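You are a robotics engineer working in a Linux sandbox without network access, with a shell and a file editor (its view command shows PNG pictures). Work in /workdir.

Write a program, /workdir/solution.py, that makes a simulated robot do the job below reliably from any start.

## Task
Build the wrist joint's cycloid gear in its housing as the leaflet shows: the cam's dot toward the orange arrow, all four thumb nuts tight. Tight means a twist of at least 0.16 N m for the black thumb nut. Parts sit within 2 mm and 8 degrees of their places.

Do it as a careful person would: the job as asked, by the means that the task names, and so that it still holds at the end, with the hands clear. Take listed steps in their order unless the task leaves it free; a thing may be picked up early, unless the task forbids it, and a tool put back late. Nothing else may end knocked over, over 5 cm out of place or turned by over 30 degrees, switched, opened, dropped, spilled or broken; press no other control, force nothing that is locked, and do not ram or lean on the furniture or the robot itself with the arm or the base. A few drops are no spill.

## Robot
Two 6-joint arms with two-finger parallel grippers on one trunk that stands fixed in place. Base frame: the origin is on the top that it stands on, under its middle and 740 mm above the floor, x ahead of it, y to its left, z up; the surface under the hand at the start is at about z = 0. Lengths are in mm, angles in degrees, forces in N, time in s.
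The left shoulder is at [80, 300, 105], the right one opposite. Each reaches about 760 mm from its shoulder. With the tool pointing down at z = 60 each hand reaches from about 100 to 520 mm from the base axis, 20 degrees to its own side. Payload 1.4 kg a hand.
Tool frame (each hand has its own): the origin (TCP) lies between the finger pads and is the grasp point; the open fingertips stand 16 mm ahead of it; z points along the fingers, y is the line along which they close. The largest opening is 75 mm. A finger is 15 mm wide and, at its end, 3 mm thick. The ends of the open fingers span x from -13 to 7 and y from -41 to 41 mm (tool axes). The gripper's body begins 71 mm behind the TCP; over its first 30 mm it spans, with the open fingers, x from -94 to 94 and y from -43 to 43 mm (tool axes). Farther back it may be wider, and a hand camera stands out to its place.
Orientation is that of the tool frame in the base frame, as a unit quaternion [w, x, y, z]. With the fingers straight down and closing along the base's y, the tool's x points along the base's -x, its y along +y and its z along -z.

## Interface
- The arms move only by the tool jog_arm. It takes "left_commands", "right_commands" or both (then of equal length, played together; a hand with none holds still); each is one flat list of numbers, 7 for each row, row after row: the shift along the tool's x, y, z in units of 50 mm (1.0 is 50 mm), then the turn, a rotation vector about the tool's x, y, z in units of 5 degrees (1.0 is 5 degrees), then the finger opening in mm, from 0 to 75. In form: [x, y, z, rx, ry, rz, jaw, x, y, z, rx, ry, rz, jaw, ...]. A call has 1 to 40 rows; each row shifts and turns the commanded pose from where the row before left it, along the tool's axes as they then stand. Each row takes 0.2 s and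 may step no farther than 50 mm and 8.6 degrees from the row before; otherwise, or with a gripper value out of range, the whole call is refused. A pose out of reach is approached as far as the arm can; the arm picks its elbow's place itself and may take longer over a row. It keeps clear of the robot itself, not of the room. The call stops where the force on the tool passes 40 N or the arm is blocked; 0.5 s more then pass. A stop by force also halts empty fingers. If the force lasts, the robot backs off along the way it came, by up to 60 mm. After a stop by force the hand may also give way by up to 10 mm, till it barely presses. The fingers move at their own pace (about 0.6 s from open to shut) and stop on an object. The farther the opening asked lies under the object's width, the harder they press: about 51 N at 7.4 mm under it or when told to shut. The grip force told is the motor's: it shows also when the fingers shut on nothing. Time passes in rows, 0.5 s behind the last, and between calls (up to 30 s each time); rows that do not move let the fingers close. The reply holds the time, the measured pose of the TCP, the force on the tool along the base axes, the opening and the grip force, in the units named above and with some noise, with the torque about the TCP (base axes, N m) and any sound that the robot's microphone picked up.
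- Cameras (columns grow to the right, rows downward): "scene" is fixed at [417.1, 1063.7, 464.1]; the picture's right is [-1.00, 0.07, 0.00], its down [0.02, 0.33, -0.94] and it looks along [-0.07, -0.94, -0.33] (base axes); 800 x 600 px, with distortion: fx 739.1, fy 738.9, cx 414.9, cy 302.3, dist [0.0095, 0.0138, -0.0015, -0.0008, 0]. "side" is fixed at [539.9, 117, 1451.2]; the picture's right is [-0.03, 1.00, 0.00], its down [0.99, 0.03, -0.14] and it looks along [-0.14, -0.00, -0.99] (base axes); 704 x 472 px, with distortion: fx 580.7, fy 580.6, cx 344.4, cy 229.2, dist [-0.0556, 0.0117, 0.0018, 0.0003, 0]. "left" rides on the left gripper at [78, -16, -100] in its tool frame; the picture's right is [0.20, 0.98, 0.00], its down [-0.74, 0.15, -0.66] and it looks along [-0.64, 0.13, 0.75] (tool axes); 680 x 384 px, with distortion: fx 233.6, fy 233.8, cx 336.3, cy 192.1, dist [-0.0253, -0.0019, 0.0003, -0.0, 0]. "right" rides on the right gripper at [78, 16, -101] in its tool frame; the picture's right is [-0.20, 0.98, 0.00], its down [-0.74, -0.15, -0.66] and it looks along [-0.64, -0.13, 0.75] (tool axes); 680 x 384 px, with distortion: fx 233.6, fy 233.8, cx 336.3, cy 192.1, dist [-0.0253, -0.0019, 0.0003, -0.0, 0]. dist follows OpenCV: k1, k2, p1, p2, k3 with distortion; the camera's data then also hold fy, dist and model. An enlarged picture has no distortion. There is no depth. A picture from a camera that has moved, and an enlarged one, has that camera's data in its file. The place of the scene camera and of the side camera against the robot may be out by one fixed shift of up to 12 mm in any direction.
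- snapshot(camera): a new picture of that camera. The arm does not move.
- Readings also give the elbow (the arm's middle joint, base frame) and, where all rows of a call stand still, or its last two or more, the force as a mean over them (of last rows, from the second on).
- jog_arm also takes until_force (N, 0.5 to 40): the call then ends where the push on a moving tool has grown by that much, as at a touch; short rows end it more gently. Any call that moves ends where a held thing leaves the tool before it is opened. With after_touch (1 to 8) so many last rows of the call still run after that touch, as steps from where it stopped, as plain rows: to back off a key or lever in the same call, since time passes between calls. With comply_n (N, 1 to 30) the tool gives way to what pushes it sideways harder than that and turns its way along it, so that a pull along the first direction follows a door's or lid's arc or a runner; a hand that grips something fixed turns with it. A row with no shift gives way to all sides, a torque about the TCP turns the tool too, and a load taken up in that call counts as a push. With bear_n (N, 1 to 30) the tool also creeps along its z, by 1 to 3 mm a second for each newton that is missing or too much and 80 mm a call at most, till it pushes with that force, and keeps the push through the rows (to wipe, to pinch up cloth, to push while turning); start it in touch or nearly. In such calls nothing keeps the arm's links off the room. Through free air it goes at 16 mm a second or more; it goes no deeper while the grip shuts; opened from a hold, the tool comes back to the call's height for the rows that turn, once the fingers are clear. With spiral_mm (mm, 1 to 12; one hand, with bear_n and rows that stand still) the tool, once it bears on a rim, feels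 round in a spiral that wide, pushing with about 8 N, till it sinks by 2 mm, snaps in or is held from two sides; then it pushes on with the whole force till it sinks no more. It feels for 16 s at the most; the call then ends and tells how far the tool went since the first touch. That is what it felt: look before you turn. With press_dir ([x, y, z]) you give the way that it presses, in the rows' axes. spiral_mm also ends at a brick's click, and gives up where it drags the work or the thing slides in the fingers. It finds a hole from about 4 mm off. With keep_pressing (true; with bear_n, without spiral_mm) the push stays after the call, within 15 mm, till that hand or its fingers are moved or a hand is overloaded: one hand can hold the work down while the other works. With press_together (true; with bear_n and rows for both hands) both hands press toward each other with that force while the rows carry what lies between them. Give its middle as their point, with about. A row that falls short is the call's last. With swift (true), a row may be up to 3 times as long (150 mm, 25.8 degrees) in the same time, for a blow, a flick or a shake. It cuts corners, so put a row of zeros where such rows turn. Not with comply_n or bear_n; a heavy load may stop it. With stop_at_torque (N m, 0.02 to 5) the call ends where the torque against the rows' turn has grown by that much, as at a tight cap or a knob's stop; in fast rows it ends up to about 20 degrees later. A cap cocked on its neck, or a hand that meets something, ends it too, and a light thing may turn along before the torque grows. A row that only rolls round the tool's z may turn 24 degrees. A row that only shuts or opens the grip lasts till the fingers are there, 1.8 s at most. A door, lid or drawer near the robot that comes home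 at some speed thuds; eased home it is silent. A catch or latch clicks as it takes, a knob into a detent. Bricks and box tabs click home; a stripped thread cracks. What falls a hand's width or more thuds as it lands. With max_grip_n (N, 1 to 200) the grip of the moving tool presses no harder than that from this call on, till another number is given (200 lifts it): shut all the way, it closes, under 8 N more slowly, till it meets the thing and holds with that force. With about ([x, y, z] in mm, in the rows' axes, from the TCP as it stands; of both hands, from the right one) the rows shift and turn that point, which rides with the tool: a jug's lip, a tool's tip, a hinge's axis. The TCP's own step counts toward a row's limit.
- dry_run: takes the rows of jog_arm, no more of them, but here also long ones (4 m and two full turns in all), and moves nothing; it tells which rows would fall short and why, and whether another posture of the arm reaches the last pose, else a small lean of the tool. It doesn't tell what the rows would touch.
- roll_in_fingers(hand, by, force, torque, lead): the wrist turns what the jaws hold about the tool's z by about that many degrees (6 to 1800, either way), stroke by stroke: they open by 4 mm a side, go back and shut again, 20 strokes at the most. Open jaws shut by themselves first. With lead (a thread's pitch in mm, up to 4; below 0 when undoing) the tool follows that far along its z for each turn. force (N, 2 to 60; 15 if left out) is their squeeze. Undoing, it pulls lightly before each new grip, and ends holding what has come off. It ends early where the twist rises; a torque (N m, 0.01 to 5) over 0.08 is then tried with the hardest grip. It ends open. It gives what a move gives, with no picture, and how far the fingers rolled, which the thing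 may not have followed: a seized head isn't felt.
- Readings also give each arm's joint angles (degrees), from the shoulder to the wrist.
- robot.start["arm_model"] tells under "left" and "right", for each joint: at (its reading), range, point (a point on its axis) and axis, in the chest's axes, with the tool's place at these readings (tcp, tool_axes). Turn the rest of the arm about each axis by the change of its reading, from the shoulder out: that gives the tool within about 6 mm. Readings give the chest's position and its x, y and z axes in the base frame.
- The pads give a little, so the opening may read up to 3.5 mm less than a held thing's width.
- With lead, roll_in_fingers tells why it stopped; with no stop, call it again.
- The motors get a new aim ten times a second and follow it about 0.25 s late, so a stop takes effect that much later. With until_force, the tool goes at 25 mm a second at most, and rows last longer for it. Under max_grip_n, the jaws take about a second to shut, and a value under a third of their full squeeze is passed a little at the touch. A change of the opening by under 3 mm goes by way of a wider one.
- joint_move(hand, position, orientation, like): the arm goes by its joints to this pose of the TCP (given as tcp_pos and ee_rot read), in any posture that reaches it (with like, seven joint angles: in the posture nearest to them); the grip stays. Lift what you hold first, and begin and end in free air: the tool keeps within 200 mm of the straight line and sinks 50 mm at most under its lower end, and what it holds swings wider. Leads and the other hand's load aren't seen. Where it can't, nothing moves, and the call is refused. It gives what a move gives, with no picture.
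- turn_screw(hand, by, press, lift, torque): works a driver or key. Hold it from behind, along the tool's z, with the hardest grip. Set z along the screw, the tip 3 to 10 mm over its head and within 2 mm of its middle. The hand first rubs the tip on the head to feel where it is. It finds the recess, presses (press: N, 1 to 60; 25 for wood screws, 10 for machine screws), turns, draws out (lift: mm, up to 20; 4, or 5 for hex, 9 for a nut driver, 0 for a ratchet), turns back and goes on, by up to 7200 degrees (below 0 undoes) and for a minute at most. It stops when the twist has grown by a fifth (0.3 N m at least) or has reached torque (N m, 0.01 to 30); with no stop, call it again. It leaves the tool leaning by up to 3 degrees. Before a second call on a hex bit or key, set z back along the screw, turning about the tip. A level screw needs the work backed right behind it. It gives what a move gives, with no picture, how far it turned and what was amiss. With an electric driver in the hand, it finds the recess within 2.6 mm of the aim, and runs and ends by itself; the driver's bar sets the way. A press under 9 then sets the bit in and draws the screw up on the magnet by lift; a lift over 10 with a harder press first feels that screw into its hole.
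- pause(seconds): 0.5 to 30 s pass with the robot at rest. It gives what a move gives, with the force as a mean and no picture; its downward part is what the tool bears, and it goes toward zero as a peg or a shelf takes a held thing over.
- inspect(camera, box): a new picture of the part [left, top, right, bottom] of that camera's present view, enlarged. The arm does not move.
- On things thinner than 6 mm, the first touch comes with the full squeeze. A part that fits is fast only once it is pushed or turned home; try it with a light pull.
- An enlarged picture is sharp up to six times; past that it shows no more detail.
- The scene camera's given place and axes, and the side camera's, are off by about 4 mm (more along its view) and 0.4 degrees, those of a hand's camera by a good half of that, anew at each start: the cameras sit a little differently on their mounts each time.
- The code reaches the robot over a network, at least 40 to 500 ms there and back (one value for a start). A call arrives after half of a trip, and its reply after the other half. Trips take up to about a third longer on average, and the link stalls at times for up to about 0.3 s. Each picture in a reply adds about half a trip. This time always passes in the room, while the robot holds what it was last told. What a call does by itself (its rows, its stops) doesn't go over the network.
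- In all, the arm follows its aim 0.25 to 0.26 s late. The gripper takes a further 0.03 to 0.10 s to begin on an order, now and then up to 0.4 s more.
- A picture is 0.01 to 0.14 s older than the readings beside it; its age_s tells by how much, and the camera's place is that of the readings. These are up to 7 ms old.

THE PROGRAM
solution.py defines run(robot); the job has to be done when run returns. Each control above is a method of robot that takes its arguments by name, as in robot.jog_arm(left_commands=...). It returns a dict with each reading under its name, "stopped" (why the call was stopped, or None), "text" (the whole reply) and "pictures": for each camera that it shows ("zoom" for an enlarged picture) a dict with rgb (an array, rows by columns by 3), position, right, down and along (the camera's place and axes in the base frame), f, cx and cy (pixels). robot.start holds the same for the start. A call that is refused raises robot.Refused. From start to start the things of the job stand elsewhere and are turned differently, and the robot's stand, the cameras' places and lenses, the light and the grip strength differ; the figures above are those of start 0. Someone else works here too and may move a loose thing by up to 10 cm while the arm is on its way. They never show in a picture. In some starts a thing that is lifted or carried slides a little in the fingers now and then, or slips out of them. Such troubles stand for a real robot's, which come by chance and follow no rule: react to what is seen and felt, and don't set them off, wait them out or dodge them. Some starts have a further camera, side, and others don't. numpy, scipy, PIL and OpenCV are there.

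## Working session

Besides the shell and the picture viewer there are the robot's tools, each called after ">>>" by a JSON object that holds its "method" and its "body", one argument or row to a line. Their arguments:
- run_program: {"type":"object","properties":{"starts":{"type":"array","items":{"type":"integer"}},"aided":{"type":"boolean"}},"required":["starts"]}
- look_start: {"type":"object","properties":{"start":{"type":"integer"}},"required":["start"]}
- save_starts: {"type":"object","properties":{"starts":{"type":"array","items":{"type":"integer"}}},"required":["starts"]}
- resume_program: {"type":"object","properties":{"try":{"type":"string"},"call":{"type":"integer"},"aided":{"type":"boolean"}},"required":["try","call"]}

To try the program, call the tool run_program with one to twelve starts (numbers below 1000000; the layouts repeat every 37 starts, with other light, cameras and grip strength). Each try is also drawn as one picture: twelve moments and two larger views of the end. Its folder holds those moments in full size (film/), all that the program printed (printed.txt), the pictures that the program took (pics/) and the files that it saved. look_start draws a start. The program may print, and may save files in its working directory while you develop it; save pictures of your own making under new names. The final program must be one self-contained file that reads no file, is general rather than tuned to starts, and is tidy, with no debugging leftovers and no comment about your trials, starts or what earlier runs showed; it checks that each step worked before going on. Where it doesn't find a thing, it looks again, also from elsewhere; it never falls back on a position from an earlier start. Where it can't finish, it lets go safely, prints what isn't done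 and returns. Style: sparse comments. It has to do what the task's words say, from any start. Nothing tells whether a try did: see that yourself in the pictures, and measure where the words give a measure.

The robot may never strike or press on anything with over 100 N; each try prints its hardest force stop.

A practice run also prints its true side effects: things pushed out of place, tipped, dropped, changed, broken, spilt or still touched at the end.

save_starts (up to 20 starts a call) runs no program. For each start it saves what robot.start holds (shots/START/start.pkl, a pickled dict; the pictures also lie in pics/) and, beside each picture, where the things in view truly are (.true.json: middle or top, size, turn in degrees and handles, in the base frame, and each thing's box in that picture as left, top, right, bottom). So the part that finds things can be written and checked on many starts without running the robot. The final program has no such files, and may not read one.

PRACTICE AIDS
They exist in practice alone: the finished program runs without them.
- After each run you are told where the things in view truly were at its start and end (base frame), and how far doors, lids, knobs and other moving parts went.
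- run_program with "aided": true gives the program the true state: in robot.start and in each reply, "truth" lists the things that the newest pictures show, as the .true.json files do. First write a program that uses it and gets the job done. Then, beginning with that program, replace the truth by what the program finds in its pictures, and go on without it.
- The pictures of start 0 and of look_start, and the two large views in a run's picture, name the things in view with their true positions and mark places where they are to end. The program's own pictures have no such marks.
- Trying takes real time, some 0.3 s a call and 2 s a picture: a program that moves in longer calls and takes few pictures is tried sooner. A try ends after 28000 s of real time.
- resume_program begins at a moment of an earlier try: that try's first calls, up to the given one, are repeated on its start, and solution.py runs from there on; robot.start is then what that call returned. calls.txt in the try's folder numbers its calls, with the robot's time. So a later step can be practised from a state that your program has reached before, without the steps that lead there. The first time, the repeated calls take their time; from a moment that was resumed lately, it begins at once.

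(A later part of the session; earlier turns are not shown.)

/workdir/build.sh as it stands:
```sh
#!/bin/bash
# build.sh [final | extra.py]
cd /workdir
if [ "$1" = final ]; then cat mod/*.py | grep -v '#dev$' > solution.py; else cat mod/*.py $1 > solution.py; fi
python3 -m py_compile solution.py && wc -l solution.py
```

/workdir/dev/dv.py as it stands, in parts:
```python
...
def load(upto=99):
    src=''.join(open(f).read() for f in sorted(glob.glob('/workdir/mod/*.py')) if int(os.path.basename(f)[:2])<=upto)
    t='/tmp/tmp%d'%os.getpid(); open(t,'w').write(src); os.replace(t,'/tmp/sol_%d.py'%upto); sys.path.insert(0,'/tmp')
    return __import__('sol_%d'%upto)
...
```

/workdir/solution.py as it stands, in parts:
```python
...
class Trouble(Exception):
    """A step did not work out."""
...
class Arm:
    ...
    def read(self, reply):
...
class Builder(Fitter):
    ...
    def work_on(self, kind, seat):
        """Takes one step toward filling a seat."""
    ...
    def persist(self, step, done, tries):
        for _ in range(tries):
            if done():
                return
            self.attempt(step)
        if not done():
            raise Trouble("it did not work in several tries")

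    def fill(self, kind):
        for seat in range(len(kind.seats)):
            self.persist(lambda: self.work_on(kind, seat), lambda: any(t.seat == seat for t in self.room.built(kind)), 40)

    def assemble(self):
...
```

```bash
cd /workdir && cat mod/45_arm.py
```

```text
# ---------------------------------------------------------------- one arm

class Arm:
    """Joint angles are those of the motors; poses are true ones, by way of the calibration."""

    # Doubts about the joints' zeros, the foot's place and the camera's seat.
    DOUBT = np.r_[np.array([3, 2, 3, 4, 4, 3]) * DEG, 12, 12, 12, [0.3 * DEG] * 3, 2.3, 2.3, 3.5]

    def __init__(self, robot, name):
        self.robot, self.name, self.side = robot, name, 1 if name == "left" else -1
        self.foot = np.array([60.0, 300.0 * self.side, 0.0])
        self.read(robot.start)
        self.lens = Picture(robot.start["pictures"][name])
        self.told_mount = inv(self.told) @ self.lens.told
        self.aim, self.jaw = self.told, 75.0
        self.error = np.zeros(15)
        self.sightings, self.fingertips = [], None
        self.certainty = np.eye(15)
        self.load = self.hold = self.first_hold = None
        self.tone = None
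        self.drags = [0.06]  # the twist of the joints' friction, read anew while a nut runs free
        self.rest = np.array([-10 * self.side, -20, 65, 85, 0, 0]) * DEG

    def read(self, reply):
        w, x, y, z = reply[self.name + "_ee_rot"]
        self.told = shift(*reply[self.name + "_tcp_pos"])
        self.told[:3, :3] = Rotation.from_quat([x, y, z, w]).as_matrix()
        angles = np.array(reply[self.name + "_joint angles"], float) * DEG
        rough = (angles[[0, 1, 3, 4, 5, 6]] - [0, 0, 0, 0, np.pi / 2, 0]) * np.where([1, 0, 0, 0, 1, 1], -self.side, 1)
        exact = solve(self.told, self.foot)
        self.q = exact if abs(exact - rough).max() < 0.5 * DEG else rough
        self.width = float(reply[self.name + "_grip_width"])
        self.force = np.array(reply[self.name + "_force"], float)  #dev
        self.torque = np.array(reply[self.name + "_torque"], float)
        self.reply = reply  #dev

    def frames(self, q, error=None):
        error = self.error if error is None else error
        return frames(q + error[:6], self.foot + error[6:9])

    def tool(self, q=None):
        return self.frames(self.q if q is None else q)[..., 6, :, :]

    def mount(self, error=None):
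        return self.told_mount @ motion((self.error if error is None else error)[9:])

    def camera(self, q=None, error=None):
        return self.frames(self.q if q is None else q, error)[..., 6, :, :] @ self.mount(error)

    def true_foot(self):
        """Where the foot stands, given that the TCP is read about right in front of it."""
        return self.tool(READY)[:3, 3] - frames(READY, np.zeros(3))[6, :3, 3]

    def true_joints(self, q):
        return solve(self.tool(q), self.true_foot())

    def read_elbow(self, q):
        """The elbow's angle, less a part that is of no use where the readings overstate the reach."""
        overstated = polar(1.0, q[..., 0]) @ (self.true_foot() - self.foot - self.error[6:9])[:2]
        return q[..., 2] - 0.5 * DEG * overstated.clip(0)

    def joints(self, T, spare=0.0):
        """The joint angles for tool poses; NaN where one is out of reach or nearer than spare to a limit."""
        q = solve(T, self.foot + self.error[6:9]) - self.error[:6]
        elbow = np.minimum(self.read_elbow(q), solve(T, self.true_foot())[..., 2])
        with np.errstate(invalid="ignore"):
            fine = ((q > LOWEST + spare) & (q < HIGHEST - spare)).all(-1) & (elbow > 20 * DEG + 3 * spare)
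        return np.where(fine[..., None], q, np.nan)

    def strain(self, q):
        """Grows from zero as the elbow nears straight or the wrist nears the foot's axis; there readings mislead."""
        elbow = np.minimum(self.read_elbow(q), np.nan_to_num(self.true_joints(q)[..., 2]))
        wrist = self.frames(q)[..., 4, :2, 3]
        out = np.minimum(norm(wrist - self.true_foot()[:2], axis=-1), norm(wrist - self.foot[:2], axis=-1))
        return np.maximum((56 * DEG - elbow) / (12 * DEG), (110 - out) / 35).clip(0)

    def swing(self, angles):
        """How the hand moves as the first joint turns."""
        foot = shift(*self.foot + self.error[6:9])
        return foot @ spin(2, angles) @ inv(foot)

    def aimed(self):
        q = solve(self.aim, self.foot)
        return self.q if np.isnan(q).any() else q

    def held_pose(self):
        return self.tool() @ self.hold

    def cargo(self):
        return (self.load.kind.shape, self.hold) if self.load else None

    def holds(self):
        return self.width > self.jaw + 3.3

    def calibrate(self, housing):
        """Fits the arm's errors to all that its camera has seen of the housing and the fingertips."""
        q = np.array([s[0] for s in self.sightings])
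        seen = np.array([s[1] for s in self.sightings])
        whiten = np.array([s[2] for s in self.sightings])

        def misfit(error):
            gaps = inv(housing) @ self.camera(q, error) @ seen
            steps = np.c_[Rotation.from_matrix(gaps[:, :3, :3]).as_rotvec(), gaps[:, :3, 3]]
            rest = [error / self.DOUBT]
            if self.fingertips is not None:
                rest.append(apply(self.mount(error), self.fingertips) / 0.25)
            return np.r_[np.einsum("nij,nj->ni", whiten, steps).ravel(), np.concatenate(rest)]

        for round_ in range(5):
            gaps = misfit(self.error)
            J = np.array([misfit(self.error + step * 1e-4) - gaps for step in np.diag(self.DOUBT)]).T / 1e-4
            weight = np.ones(len(gaps))
            if round_ > 1:
                weight[:6 * len(q)] = np.repeat(1 / (1 + (gaps[:6 * len(q)].reshape(-1, 6) ** 2).sum(1) / 20), 6)
            self.certainty = J.T @ (J * weight[:, None])
            self.error = self.error - self.DOUBT * np.linalg.solve(self.certainty, J.T @ (weight * gaps))
        self.chi = norm(gaps[:6 * len(q)].reshape(-1, 6), axis=1)  #dev

    def learn(self, fit, housing):
        """Takes in a sighting of the housing from where the arm stands."""
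        seen = inv(self.camera()) @ fit.pose
        lever = apply(inv(fit.pose), self.frames(self.q)[4, :3, 3])
        sway = np.r_[np.eye(3), np.cross(lever, np.eye(3)).T] * 0.08 * DEG
        doubt = np.linalg.inv(fit.information + 1e-6 * np.eye(6)) + sway @ sway.T + np.diag([0, 0, 0, 0.1, 0.1, 0.1])
        self.sightings.append((self.q, seen, np.linalg.inv(np.linalg.cholesky(doubt))))
        self.calibrate(housing)

    # ---- pictures

    def picture(self, reply, name):
        picture = Picture(reply["pictures"][name])
        told = picture.told @ inv(self.told_mount)
        q = solve(told, self.foot)
        if abs(q - self.q).max() < 3 * DEG:
            self.told, self.q = told, q
        picture.place = self.camera()
        picture.hand = (hand_shape(self.width - 1.2 * bool(self.load)), inv(self.mount()))
        picture.jaw = self.width - 1.2 * bool(self.load)  #dev
        return picture

    def snapshot(self):
        return self.picture(self.robot.snapshot(camera=self.name), self.name)

    def zoom(self, points):
        """An enlarged picture that takes in these points."""
        size = np.array([self.lens.width, self.lens.height])
        uv = self.lens.pixels(apply(inv(self.camera()), points)).clip(0, size)
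        half = size * np.clip((np.ptp(uv, axis=0) / size).max(), 1 / 6, 1) / 2
        middle = np.clip((uv.min(0) + uv.max(0)) / 2, half, size - half)
        box = np.rint(np.r_[middle - half, middle + half]).astype(int).tolist()
        return self.picture(self.robot.inspect(camera=self.name, box=box), "zoom")

    # ---- moves

    def rows(self, path):
        """The rows that lead the commanded pose through these joint angles, and where they end."""
        poses = np.r_[[self.aim], frames(np.array(path), self.foot)[:, 6]]
        steps = np.array([step_of(T) for T in inv(poses[:-1]) @ poses[1:]])
        rows = np.c_[steps[:, 3:] / 50, steps[:, :3] / DEG / 5, np.full(len(steps), self.jaw)]
        return rows.ravel().tolist(), poses[-1]

    def play(self, path, **options):
        """Runs through joint angles, a row for each."""
        for first in range(0, len(path), 40):
            rows, end = self.rows(path[first:first + 40])
            _before = (self.aimed(), self.q)  #dev
            try:
                reply = self.robot.jog_arm(**{self.name + "_commands": rows}, **options)
            except self.robot.Refused as refusal:
                raise Trouble(f"a move was refused: {refusal}")
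            self.read(reply)
            self.aim = end
            odd(reply); rec(what="move", arm=self.name, before=_before, path=np.array(path[first:first + 40]), q=self.q, force=self.force, torque=self.torque, load=self.load and self.load.kind.name, jaw=self.jaw, width=self.width)  #dev
            if reply["stopped"] or "out of reach" in reply["text"]:
                self.aim_anew(reply)
                raise Trouble(f"the {self.name} arm was stopped: {reply['stopped'] or 'out of reach'}")

    def aim_anew(self, reply):
        """After a call was cut short, sets the commanded pose to a known one."""
        self.aim = self.told
        wanted = shift(z=3) @ self.told
        try:
            self.read(self.robot.joint_move(hand=self.name, position=wanted[:3, 3].tolist(),
                                            orientation=np.roll(Rotation.from_matrix(wanted[:3, :3]).as_quat(), 1).tolist(),
                                            like=list(reply[self.name + "_joint angles"])))
            self.aim = wanted
            odd(self.reply); log("ANEW", (self.aimed() - self.q) / DEG)  #dev
        except self.robot.Refused as refusal:
            print(f"The {self.name} arm stays as it is: {refusal}")

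    def trim_aim(self):
        """In free air, takes up any sideways drift between the commanded pose and the one reckoned."""
        self.aim = shift(*0.5 * (self.told - self.aim)[:2, 3]) @ self.aim

    def paced(self, corners, pace):
        """Joint angles along straight joint moves, at most pace mm a row, with a soft start and end."""
        fine = np.vstack([corners[:1]] + [np.linspace(a, b, 3 + int(abs(b - a).max() / DEG))[1:]
                                          for a, b in zip(corners, corners[1:])])
        T = frames(fine, self.foot)[:, 6]
        turned = Rotation.from_matrix((inv(T[:-1]) @ T[1:])[:, :3, :3]).magnitude()
        cost = np.maximum(norm(np.diff(T[:, :3, 3], axis=0), axis=1), turned / DEG * 5.6) / pace
        # The readings' error may change only slowly, or the true joints fall behind.
        cost = np.fmax(cost, abs(np.diff(self.true_joints(fine) - fine, axis=0)).max(1) / (0.7 * DEG))
        cost = np.maximum(cost, abs(np.diff(fine[:, 2])) / (2 * DEG) * (self.strain(fine)[1:] - 0.7))
        cost = np.r_[0, np.cumsum(cost + 1e-9)]
        for count in range(1, 999):
            strides = np.minimum(np.minimum(np.arange(count), np.arange(count)[::-1]) * 0.35 + 0.35, 1)
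            if strides.sum() >= cost[-1]:
                break
        marks = np.cumsum(strides) / strides.sum() * cost[-1]
        return np.array([np.interp(marks, cost, column) for column in fine.T]).T

    def move(self, corners, pace=45.0):
        self.play(self.paced(np.vstack([self.aimed(), corners]), pace))

    def steer(self, goal, pace=14.0, lead=0.0):
        """Aims the tool straight at a pose."""
        start = self.tool()
        step = step_of(inv(start) @ goal)
        path = self.joints(np.array([start @ motion(step * t) for t in np.linspace(0, 1, 7)[1:]]))
        if np.isnan(path[-1]).any():
            raise Trouble(f"the {self.name} arm cannot reach there")
        self.move(np.clip(path[~np.isnan(path[:, 0])] + lead, LOWEST - DEG, HIGHEST + DEG), pace)
        log("    steer", (goal - start)[:3, 3], "->", (self.tool() - goal)[:3, 3], "lag", (self.aimed() - self.q) / DEG, self.force)  #dev

    def nudge(self, goal, pace=14.0):
        """Steers with the aim as far ahead as the joints now lag."""
        self.steer(goal, pace, np.clip(self.aimed() - self.q, -2 * DEG, 2 * DEG))

    def settle(self, goal, within=0.5, point=(0, 0, 8)):
        """Nudges the aim till the readings put a point of the tool where the goal has it."""
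        wanted = self.joints(goal)
        for _ in range(3):
            miss = apply(goal, point) - apply(self.tool(), point)
            if norm(miss * (1, 1, 0.6)) < within or np.isnan(wanted).any():
                return
            self.move([np.clip(self.aimed() + 0.8 * (wanted - self.q), LOWEST - DEG, HIGHEST + DEG)])
            log("    settle", miss, "->", apply(goal, point) - apply(self.tool(), point))  #dev

    def follow(self, goals):
        for goal in goals:
            self.nudge(goal)
            self.settle(goal, 1.5)
            log("   follow", (self.tool() - goal)[:3, 3], self.force, (self.aimed() - self.q) / DEG)  #dev

    def grip(self, opening, force=200):
        self.jaw = float(np.clip(opening, 0, 75))
        self.play([self.aimed()], max_grip_n=force)
```

```bash
cd /workdir && grep -n -v -E "^[0-9]+ [0-9.]+ s (jog_arm|inspect|snapshot)$" runs/035_start1007/calls.txt | head -30; ls runs/035_start1007/pics | sed -n '9,30p'; cat runs/035_start1007/pics/005_right.json; python3 - <<'E'
import glob,json,re,numpy as np
T={}
for l in open('/workdir/runs/035_start1007/calls.txt'):
    a=l.split(); T[int(a[0])]=float(a[1])
P=[]
for f in glob.glob('/workdir/runs/035_start1007/pics/*.json'):
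    b=f.split('/')[-1][:-5]; n=int(b.split('_')[0]); P.append((n,b,json.load(open(f))))
P.sort(key=lambda p:p[0])
print(len(P),P[-1][0])
print([p[1] for p in P[::60]])
E
```

```text
2119:2119 1973.2 s joint_move
2329:2329 2166.0 s joint_move
005_right.json
005_right.png
006_zoom.json
006_zoom.png
010_zoom.json
010_zoom.png
011_zoom.json
011_zoom.png
012_right.json
012_right.png
015_zoom.json
015_zoom.png
016_right.json
016_right.png
019_zoom.json
019_zoom.png
020_right.json
020_right.png
023_zoom.json
023_zoom.png
024_right.json
024_right.png
{"position": [80.2, -276.5, 297.1], "right": [-0.1681, 0.9802, 0.1047], "down": [0.3462, -0.0407, 0.9372], "along": [0.923, 0.1938, -0.3325], "f": 233.6, "cx": 336.3, "cy": 192.1, "fy": 233.8, "dist": [-0.0253, -0.0019, 0.0003, -0.0, 0], "model": "radial", "age_s": 0.032}1801 4780
['000_left', '095_zoom', '278_zoom', '452_zoom', '608_zoom', '767_zoom', '934_zoom', '1097_zoom', '1253_zoom', '1409_zoom', '1561_zoom', '1709_left', '1863_zoom', '2019_zoom', '2173_left', '2333_zoom', '2485_zoom', '2636_zoom', '2789_zoom', '2940_zoom', '3099_zoom', '3242_left', '3420_zoom', '3572_zoom', '3732_zoom', '3992_zoom', '4192_zoom', '4334_zoom', '4473_zoom', '4619_zoom', '4780_zoom']
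```

```bash
cd /workdir && cat mod/80_hands.py; cat mod/15_dev.py
```

```text
# ---------------------------------------------------------------- taking up and putting down

# How the hand sidles up to a part that it cannot come down on: how far aside and how high.
SIDLE = np.array([(175, 25), (150, 10), (120, 9), (90, 9), (60, 9), (35, 10), (18, 10), (0, 10), (0, 7)])


class Handler(Planner):
    def sight(self, arm, thing, tool):
        """Comes to a pose over a part and measures it; None if it is no longer where it was."""
        kind, room, planned = thing.kind, self.room, thing.pose
        points = cage(thing.pose, kind.radius * 0.65, kind.height)
        screens = room.screens(arm, thing, near=points[0])
        q, looker = self.vantage(arm, tool, points, screens, 0.9), arm
        by_housing = norm(thing.middle() - room.housing[:3, 3]) < 150
        blind = by_housing and self.in_view(arm, q[None], points, arm.jaw, screens).mean() < 0.55
        if blind:
            looker = self.take_outlook(points, screens)
        else:
            self.go(arm, q)
        self.notice(looker)
        if thing not in room.things:
            return None
        pose = self.measure(looker, thing)
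        if pose is None:
            self.lose(thing)
            return None
        if blind:
            correction = room.housing @ inv(self.look_at_housing(looker, room.housing))
            pose = correction @ pose
            if thing.on_table():
                pose = toward_table(kind, pose, (correction @ looker.camera())[:3, 3])
        moved = step_of(inv(footing(kind, planned)) @ footing(kind, pose))
        log("sight", kind.name, arm.name, "blind" * int(blind), "q", arm.q / DEG, "moved", moved / [DEG, DEG, DEG, 1, 1, 1], "lag", (arm.aimed() - arm.q) / DEG)  #dev
        thing.pose = shift(z=-kind.lowest(pose) * thing.on_table()) @ pose
        if norm(moved[3:5]) + 50 * norm(moved[:3]) > 14:
            return None
        if abs(arm.aimed() - arm.joints(tool)).max() > DEG:
            self.go(arm, arm.joints(tool), 15.0 if blind else 10.0)
        return self.look_at_housing(arm, room.housing) @ inv(room.housing) @ pose if blind else pose

    def measure(self, arm, thing):
        """The pose in which a loose part shows from here, on the table or astray on the housing; None if not there."""
        kind = thing.kind
        if thing.on_table():
            found, pose = self.identify(arm, [CAM, NUT] if kind is CAM else [kind], thing.middle(), 12, thing)
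            if found is not kind:
                return None
            floor = kind.lowest(pose)
            return turned_like(shift(z=np.clip(floor, -7, 12) - floor) @ pose, thing.pose, kind)
        others = self.room.screens(arm, thing)
        picture = arm.zoom(cage(thing.pose, kind.radius + 9, kind.height))
        guesses = scan(picture, kind.shape, tilted(thing.pose, 6 * DEG), 6, others, size=130)[:5]
        fit = best_fit(picture, kind.shape, guesses, [0.1, 0.1, 0.1, 2, 2, 2], 1.5, others, thing.pose)
        log("  astray", kind.name, fit.quality, fit.count, show("astray", picture, (kind.shape, fit.pose, others)))  #dev
        return turned_like(fit.pose, thing.pose, kind) if fit.quality > 0.6 else None

    def pick(self, plan):
        """Takes up a part; False if things do not stand as the plan took them to."""
        arm, thing, kind = plan.arm, plan.thing, plan.thing.kind
        on_table = thing.on_table()

        def above(tool, distance):
            return backed_off(tool, distance) if on_table else shift(z=distance) @ tool

        arm.jaw = kind.width + plan.spare
        pose = self.sight(arm, thing, above(footing(kind, thing.pose) @ plan.grasp, HOVER))
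        if pose is None:
            return False
        goal = footing(kind, pose) @ plan.grasp
        on_map = arm.joints(footing(kind, thing.pose) @ plan.grasp)
        if np.isnan(arm.joints(goal) + on_map).any() or self.room.clearance(arm, on_map, arm.jaw) < 0:
            return False
        arm.steer(above(goal, 16))
        if plan.spare < SPARE_OPENING or arm.strain(on_map) > 0.3:
            for distance in (16, 3):
                arm.settle(above(goal, distance), 1.0)
                seen = self.measure(arm, thing)
                if seen is not None and norm(step_of(inv(pose) @ seen) * np.repeat([50, 1], 3)) < 14:
                    log("  again", (seen - pose)[:3, 3])  #dev
                    pose, goal = seen, footing(kind, seen) @ plan.grasp
                arm.nudge(above(goal, 3))
        else:
            arm.steer(above(goal, 3))
        arm.settle(goal)
        log("  at", (inv(goal) @ arm.tool())[:3, 3], "lag", (arm.aimed() - arm.q) / DEG)  #dev
        # Gently at first: a part that is caught by its edge would shoot out under the full squeeze.
        narrowest = min(kind.width, kind.height) if plan.rough else kind.width
        arm.grip(narrowest - 5, 7)
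        log("  soft", arm.width, arm.reply[arm.name + "_gripper_force"])  #dev
        if arm.holds():
            arm.grip(narrowest - 8.2)
        log("  width", arm.width, arm.reply[arm.name + "_gripper_force"], (inv(goal) @ arm.tool())[:3, 3])  #dev
        if not arm.holds() or arm.width > kind.width + (8 if plan.rough else 3):
            arm.grip(max(kind.width, arm.width) + plan.spare)
            arm.steer(above(goal, HOVER))
            return False
        arm.load, arm.hold = thing, inv(arm.tool()) @ pose
        arm.hold = shift(y=-kind.waist(arm.hold)[1]) @ arm.hold
        arm.first_hold = None if plan.rough else arm.hold
        arm.steer(above(goal, 20))
        arm.nudge(above(goal, HOVER))
        self.study_hold(arm)
        return True

    def study_hold(self, arm):
        """Measures how the part sits in the fingers."""
        kind, expected = arm.load.kind, arm.held_pose()
        if not arm.holds():
            raise Trouble(f"the {kind.name} has left the fingers")
        if arm.first_hold is None:
            return
        picture = arm.zoom(cage(expected, kind.radius + 5, kind.height))
        closing = np.outer(arm.hold[1, :3], arm.hold[1, :3])
        pivot = apply(inv(arm.hold), [0, 0, 11])
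        lever = np.block([[np.eye(3), np.zeros((3, 3))], [np.cross(pivot, np.eye(3)).T, np.eye(3)]])

        def doubt(size):
            turns = (0.3 * DEG) ** 2 * np.eye(3) + (size * DEG) ** 2 * (closing + np.diag([0, 0, 1.5]))
            shifts = size ** 2 * (np.eye(3) - closing) + 0.4 ** 2 * closing
            return lever @ block_diag(turns, shifts) @ lever.T

        others = self.room.screens(arm, arm.load, near=expected[:3, 3])
        guesses = scan(picture, kind.shape, [expected], 2.5, others, size=160) + [(0, expected)]
        fit = best_fit(picture, kind.shape, guesses, doubt(1.2), 1.0, others, arm.tool() @ arm.first_hold)
        if fit.count < 35:
            return
        if fit.quality < 0.8:
            about = arm.tool() @ shift(z=11)
            poses = [about @ spin(1, tilt * DEG) @ inv(about) @ expected @ spin(2, yaw * DEG)
                     for tilt in range(-30, 31, 5) for yaw in ((0, -6, 6) if kind.folds else (0,))]
            guesses = scan(picture, kind.shape, poses, 9, others, size=120)[:6]
            other = best_fit(picture, kind.shape, guesses, doubt(5), 2.0, others)
            if other.quality > max(0.7, fit.quality + 0.08):
                fit, arm.first_hold = other, inv(arm.tool()) @ other.pose
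                log("  SLID", step_of(inv(expected) @ other.pose) / [DEG, DEG, DEG, 1, 1, 1])  #dev
        log("  hold", kind.name, fit.quality, fit.count, (inv(arm.tool()) @ fit.pose - arm.first_hold)[:3, 3], step_of(inv(arm.tool() @ arm.first_hold) @ fit.pose)[:3] / DEG, show("hold", picture, (kind.shape, fit.pose, others)))  #dev
        if fit.quality > 0.6:
            arm.hold = inv(arm.tool()) @ fit.pose

    def let_go(self, arm, pose, spare):
        thing = arm.load
        thing.pose, arm.load = pose, None
        arm.grip(thing.kind.width + spare)

    def put_down(self, arm):
        """Puts the held part on a free place of the table, as upright as the arm can."""
        thing, kind = arm.load, arm.load.kind
        self.notice(arm)
        axis = arm.hold[:3, 2]
        pitches = wrap(np.arctan2(-axis[0], -axis[2]) + np.arange(0, 360, 4) * DEG)
        tools = spin(1, np.pi - pitches[abs(pitches - 6 * DEG) < 58 * DEG])
        tilts = tilt_of(tools @ arm.hold)
        middles = (tools @ arm.hold @ shift(z=kind.height / 2))[:, :3, 3]
        tools = shift(-middles[:, 0], -middles[:, 1], -kind.lowest(tools @ arm.hold)) @ tools
        drops = (2.5 - np.min([(tools @ shift(x, 0, 16))[:, 2, 3] for x in (-5.5, 7)], 0)).clip(0)
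        tools = np.array([[shift(*spot) @ upright(0, 0, drops, heading * DEG) @ tools for heading in range(0, 360, 20)]
                          for spot in self.free_spots(arm, thing, 6)])
        if tools.size == 0:
            raise Trouble(f"there is no room for the {kind.name}")
        costs = self.table_effort(arm, tools, kind.width + SPARE_OPENING) + drops / 2 + tilts / (4 * DEG)
        costs += 0.4 * np.arange(len(tools))[:, None, None]
        if not np.isfinite(costs.min()):
            raise Trouble(f"there is no way to put the {kind.name} down")
        goal = tools[np.unravel_index(costs.argmin(), costs.shape)]
        planned = goal @ arm.hold
        self.go(arm, arm.joints(backed_off(goal, HOVER)))
        self.study_hold(arm)
        goal = shift(z=max(0, -kind.lowest(goal @ arm.hold))) @ goal
        arm.steer(backed_off(goal, 12))
        arm.nudge(shift(z=-2) @ goal, 4)
        log("  put", kind.name, planned[:3, 3], tilt_of(planned) / DEG, "off", (arm.tool() - goal)[:3, 3])  #dev
        tilt = min((0, *kind.lies), key=lambda rest: abs(rest * DEG - tilt_of(planned)))
        rest = kind.resting(kind.middle(planned), tilt * DEG, np.arctan2(planned[1, 2], planned[0, 2]))
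        self.let_go(arm, rest @ spin(2, yaw_of(inv(rest) @ planned)), SPARE_OPENING)
        thing.moves += 1
        arm.steer(backed_off(goal, HOVER))

    def plan_pull(self, thing):
        """A way to drag a part that lies beyond grasp nearer, or else sideways out of a nook; None if there is none.

        That is an arm, a pose that lays its shut fingers on the part, and the motions of the way in and of the drag."""
        kind, room, middle = thing.kind, self.room, thing.middle()
        arm = min(self.arms, key=lambda other: norm(other.foot - middle))
        out = np.arctan2(*(middle - arm.foot)[1::-1])
        solids = [f[:2] for f in room.fixtures()] + [(t.kind.shape, t.pose) for t in room.things if t is not thing]

        def stages(length):
            return np.linspace(0, length, 1 + round(length / (0.75 * kind.radius)))

        def sidle(side, aside, rise=0):
            veer = upright(*middle[:2], rise, side * np.minimum(aside / 3, 13) * DEG) @ shift(*-middle[:2])
            return arm.swing(side * aside / norm(middle - arm.foot)) @ veer

        for side, short in ((0, 0), (0, 6), (0, 12), (0, 18), (-1, 0), (1, 0)):
            tools, heading, costs = hooks(thing, out, side)
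            if side:
                way_in, drags = sidle(side, *SIDLE.T), [(sidle(side, stages(60)), 0)]
            else:
                way_in = shift(z=[HOVER, 18, 8])
                drags = [(shift(*polar(-stages(length), out + aside * DEG).T), ((aside - heading) / 10) ** 2 - length / 15)
                         for length, aside in product((85, 55, 30), range(-45, 46, 15))]
            reached, options = shift(*polar(-short, out)) @ tools, []
            room.things.remove(thing)
            costs = costs + self.effort(arm, np.r_[shift(z=[-1, 0]), way_in][:, None] @ reached, 0)
            order = np.argsort(costs)[:25]
            for drag, extra in drags:
                track = drag[1:, :3] @ np.r_[middle[:2], 3, 1]
                if all(distance_to(shape, apply(inv(pose), track)).min() > kind.radius + 4 for shape, pose in solids):
                    total = (costs + extra)[order] + self.effort(arm, shift(z=-1) @ drag[:, None] @ reached[order], 0)
                    options.append((total.min(), order[total.argmin()], drag))
            room.things.append(thing)
            cost, best, drag = min(options, key=lambda option: option[0], default=(np.inf, None, None))
            if np.isfinite(cost):
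                with suppress(Trouble):
                    room.route(arm, arm.joints(way_in[0] @ reached[best]), 22.0, self.rng)
                    return arm, tools[best], way_in, drag
        return None

    def pull_near(self, thing, arm, tool, way_in, drag):
        """Draws a part that lies beyond grasp over the table, and leaves by the way it came."""
        arm.jaw, hook = 0.0, shift(*-thing.middle()) @ tool
        shortfalls = np.outer(np.arange(0, 25, 1.5), unit((arm.foot - thing.middle()) * (1, 1, 0)))

        def laid_on(part, rises=(-6, way_in[-2, 2, 3])):
            """The fingers on the part's far edge, or as near to that as the arm gets."""
            tools = shift(*(thing.kind.middle(part) + shortfalls).T) @ hook
            return tools[np.isnan(arm.joints(shift(z=rises)[:, None] @ tools)).any((0, 2)).argmin()]

        passage = way_in[:-2] @ laid_on(thing.pose, way_in[:-2, 2, 3])
        self.go(arm, arm.joints(passage[0]))
        try:
            arm.follow(passage[1:])
            pose = self.sight(arm, thing, passage[-1])
            if pose is None:
                return
            for lead in way_in[-2:]:
                arm.follow([lead @ laid_on(pose)])
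                seen = self.measure(arm, thing)
                log("  hook", tilt_of(hook) / DEG, None if seen is None else (seen - pose)[:3, 3], arm.q / DEG, arm.force, self.room.clearance(arm, arm.q, 0), show("hook", arm.snapshot(), (LEAFLET, self.room.leaflet if self.room.leaflet is not None else np.eye(4))))  #dev
                pose = pose if seen is None else seen
            log("  short", (laid_on(pose) - shift(*thing.kind.middle(pose)) @ hook)[:3, 3])  #dev
            self.drag_along(arm, thing, pose, laid_on(pose), drag)
            arm.nudge(shift(z=(passage[-1] - arm.tool())[2, 3]) @ arm.tool())
            seen = self.measure(arm, thing)
            log("  left at", None if seen is None else ((seen - thing.pose)[:3, 3], tilt_of(seen) / DEG))  #dev
            if seen is not None:
                thing.pose = shift(z=-thing.kind.lowest(seen)) @ seen
            self.notice(arm)
        finally:
            depths = norm((np.r_[passage, [arm.tool()]] - passage[0])[:, :3, 3], axis=1)
            arm.follow(passage[:-1][depths[:-2] < depths[-1] - 5][::-1])

    def drag_along(self, arm, thing, pose, tool, drag):
        """Presses lightly on a part and moves the hand, till the fingers sink off the part or it is seen to lag."""
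        arm.settle(shift(z=4) @ tool, 1.0)
        path = arm.joints(shift(z=-6) @ drag @ tool)
        if np.isnan(path).any():
            raise Trouble(f"the {thing.kind.name} is out of reach")
        path += arm.aimed() - arm.q
        arm.move(path[:1], 4)
        log("  press", (arm.tool() - tool)[:3, 3], arm.force, show("press", arm.zoom(cage(pose, 30, 20))))  #dev
        start = shift(z=-thing.kind.lowest(pose)) @ pose
        for q in path[1:]:
            arm.move([q], 5)
            if (arm.tool() - tool)[2, 3] < -7:
                log("  dropped off")  #dev
                return
            thing.pose = shift(*(arm.tool() - tool)[:2, 3]) @ start
            seen = self.measure(arm, thing)
            log("  pulled", (arm.tool() - tool)[:3, 3], arm.force, None if seen is None else ((seen - thing.pose)[:3, 3], tilt_of(seen) / DEG))  #dev
            if seen is None or abs(tilt_of(seen) - tilt_of(start)) > 20 * DEG:
                continue
            if norm((thing.kind.middle(seen) - thing.middle())[:2]) > 6:
                thing.pose = shift(z=-thing.kind.lowest(seen)) @ seen
                return

import time as _t, pickle as _p, os as _os, zlib as _z  #dev
np.set_printoptions(precision=2, suppress=True, linewidth=250)  #dev
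_T0 = _t.process_time(); _NOW = [0.0]; _N = [0]  #dev
def log(*a):  #dev
    with open("log.txt", "a") as f: print("%6.1f %4.0f" % (_NOW[0], _t.process_time() - _T0), *[round(float(x), 2) if isinstance(x, (float, np.floating)) else x for x in a], file=f)  #dev
def rec(**d):  #dev
    with open("rec.pkl", "ab") as f: _p.dump(dict(d, t=_NOW[0]), f)  #dev
def odd(reply):  #dev
    _NOW[0] = reply["time"]  #dev
    for l in reply["text"].split("\n"):  #dev
        if l.split(":")[0].replace("left_", "").replace("right_", "") not in ("time", "tcp_pos", "ee_rot", "force", "torque", "grip_width", "gripper_force", "joint angles", "elbow", "chest position", "chest axes", "mean force", "stops so far") and "joints allow" not in l: log("  !", l[:260])  #dev
def _save(s, name):  #dev
    _p.dump((s.__dict__ | {"arms": None, "room": None}, [dict(a.__dict__, robot=None, reply=None, load=None, lens=None) for a in s.arms], dict(housing=s.room.housing, leaflet=s.room.leaflet), [(t.kind.name, t.pose, t.seat) for t in s.room.things]), open(name + ".state", "wb")); log("STATE", name)  #dev
def _name(shape): return next((k.name for k in KINDS if k.shape is shape), "housing" if shape is HOUSING else "closed" if shape is CLOSED_HOUSING else None)  #dev
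def show(name, picture, *items):  #dev
    im = (255 * (picture.rgb[:, :, ::-1] / 255.0) ** 0.8).astype("u1").copy(); _N[0] += 1  #dev
    for it, col in zip(items, [(0, 0, 255), (0, 255, 0), (255, 0, 255)] * 9):  #dev
        for u in outline(picture, *it)[1]: cv2.circle(im, tuple(int(x) for x in u * 16), 14, col, -1, cv2.LINE_AA, 4)  #dev
    it = items[0] if items else (None, None)  #dev
    rec(what="show", n=_N[0], name=name, key=_z.crc32(picture.rgb[::8, ::8].tobytes()), place=picture.place, kind=_name(it[0]), pose=it[1], others=[(_name(s), p) for s, p in (it[2] if len(it) > 2 else []) if _name(s)], jaw=getattr(picture, "jaw", None), mount=picture.hand and picture.hand[1])  #dev
    cv2.imwrite("ov_%03d_%s.jpg" % (_N[0], name.replace(" ", "_")), im, [1, 80]); return _N[0]  #dev
```

```bash
cd /workdir && cat > /tmp/cs.py <<'E'
import glob,sys,cv2,numpy as np
run=sys.argv[1]; a,b,n=map(int,sys.argv[2:5]); cols=int(sys.argv[5]) if len(sys.argv)>5 else 4
T={int(l.split()[0]):float(l.split()[1]) for l in open(f'/workdir/runs/{run}/calls.txt')}
P=sorted((int(f.split('/')[-1].split('_')[0]),f) for f in glob.glob(f'/workdir/runs/{run}/pics/*.png'))
P=[p for p in P if a<=p[0]<=b]
P=[P[i] for i in sorted(set(np.linspace(0,len(P)-1,n).astype(int)))]
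w=1600//cols
ims=[]
for k,f in P:
    im=cv2.resize(cv2.imread(f),(w,w*384//680),interpolation=cv2.INTER_AREA); cv2.putText(im,f'{k} {T.get(k,0):.0f}s',(3,16),0,.55,(0,255,255),2); ims.append(im)
while len(ims)%cols: ims.append(ims[0]*0)
cv2.imwrite('/workdir/v/a.png',np.vstack([np.hstack(ims[i:i+cols]) for i in range(0,len(ims),cols)]))
E
python3 /tmp/cs.py 035_start1007 90 1000 24
```

```text
(no output)
```

View /workdir/v/a.png

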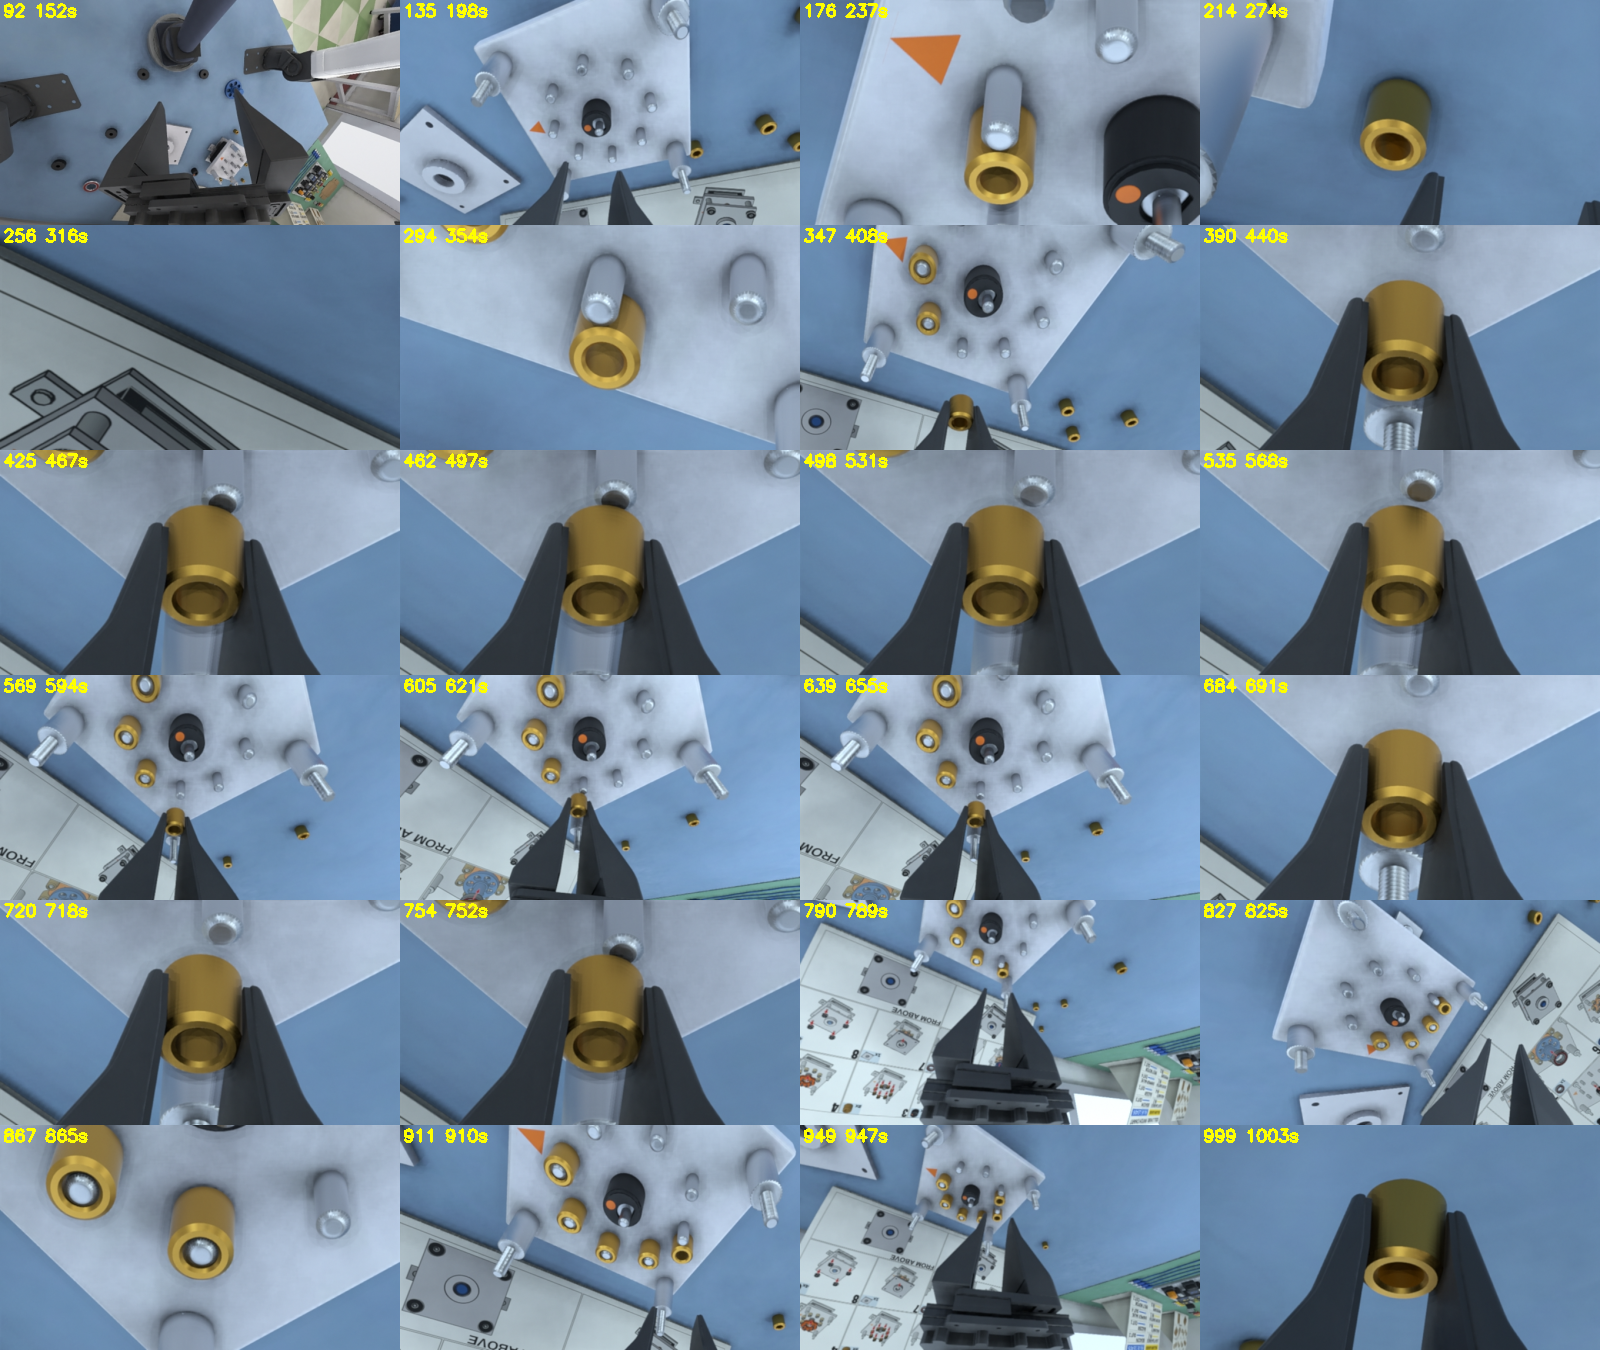

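```bash
cd /workdir && python3 /tmp/cs.py 035_start1007 108 178 28; ./build.sh; python3 - <<'E'
s=open('/workdir/solution.py').read()
s=s.replace("""        for seat in range(len(kind.seats)):
            self.persist(lambda: self.work_on(kind, seat)""","""        for seat in range(len(kind.seats)):
            if _NOW[0] > 420: raise Trouble("short run")
            self.persist(lambda: self.work_on(kind, seat)""")
open('/workdir/solution.py','w').write(s)
E
grep -n "short run" solution.py
```

```text
2463 solution.py
2423:            if _NOW[0] > 420: raise Trouble("short run")
```

>>> {"method": "run_program", "body": {
  "starts": [1007]
}}

```text
start 1007: the program ran to its end; ended at 459 s after 346 calls; force stops 0; side effects: none; picture: runs/036_start1007/film.png
truly, at the start (base frame, mm): eccentric cam middle [386.0, 10.0, 9.0], turned -77.0 degrees; bronze roller middle [482.0, 108.0, 8.0], turned 11.0 degrees; bronze roller middle [562.0, 225.0, 8.0], turned -44.0 degrees; bronze roller middle [685.0, 179.0, 8.0], turned 31.0 degrees; bronze roller middle [477.0, 297.0, 8.0], turned 157.0 degrees; bronze roller middle [281.0, 175.0, 8.0], turned 159.0 degrees; bronze roller middle [465.0, 231.0, 8.0], turned -117.0 degrees; bronze roller middle [519.0, 162.0, 8.0], turned 30.0 degrees; bronze roller middle [566.0, 164.0, 8.0], turned -145.0 degrees; cycloid disc middle [281.0, 272.0, 12.0], turned 48.0 degrees; output flange middle [130.0, 162.0, 20.0], turned -69.0 degrees; ball bearing middle [293.0, -259.0, 5.0], turned -130.0 degrees; gear cover middle [242.0, -65.0, 11.0], turned -119.0 degrees; black thumb nut middle [163.0, -169.0, 8.0], turned 2.0 degrees; black thumb nut middle [71.0, 68.0, 8.0], turned -61.0 degrees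; black thumb nut middle [49.0, -71.0, 8.0], turned -10.0 degrees
truly, at the end (base frame, mm): eccentric cam middle [356.0, 122.0, 65.0], turned -135.0 degrees; bronze roller middle [357.0, 88.0, 64.0], turned 23.0 degrees; bronze roller middle [562.0, 225.0, 8.0], turned -44.0 degrees; bronze roller middle [685.0, 179.0, 8.0], turned 31.0 degrees; bronze roller middle [357.0, 160.0, 64.0], turned 133.0 degrees; bronze roller middle [332.0, 98.0, 64.0], turned 145.0 degrees; bronze roller middle [383.0, 98.0, 64.0], turned -140.0 degrees; bronze roller middle [393.0, 124.0, 64.0], turned 34.0 degrees; bronze roller middle [383.0, 149.0, 64.0], turned -151.0 degrees; cycloid disc middle [281.0, 272.0, 12.0], turned 48.0 degrees; output flange middle [130.0, 162.0, 20.0], turned -69.0 degrees; ball bearing middle [293.0, -259.0, 5.0], turned -130.0 degrees; gear cover middle [242.0, -65.0, 11.0], turned -119.0 degrees; black thumb nut middle [163.0, -169.0, 8.0], turned 2.0 degrees; black thumb nut middle [71.0, 68.0, 8.0], turned -61.0 degrees; black thumb nut middle [49.0, -71.0, 8.0], turned -10.0 degrees
Giving up: short run.
Not done: 2 x roller not set in, 1 x disc not set in, 1 x flange not set in, 1 x bearing not set in, 1 x cover not set in, 4 x thumb nut not set in, 4 x thumb nut not tight.
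```

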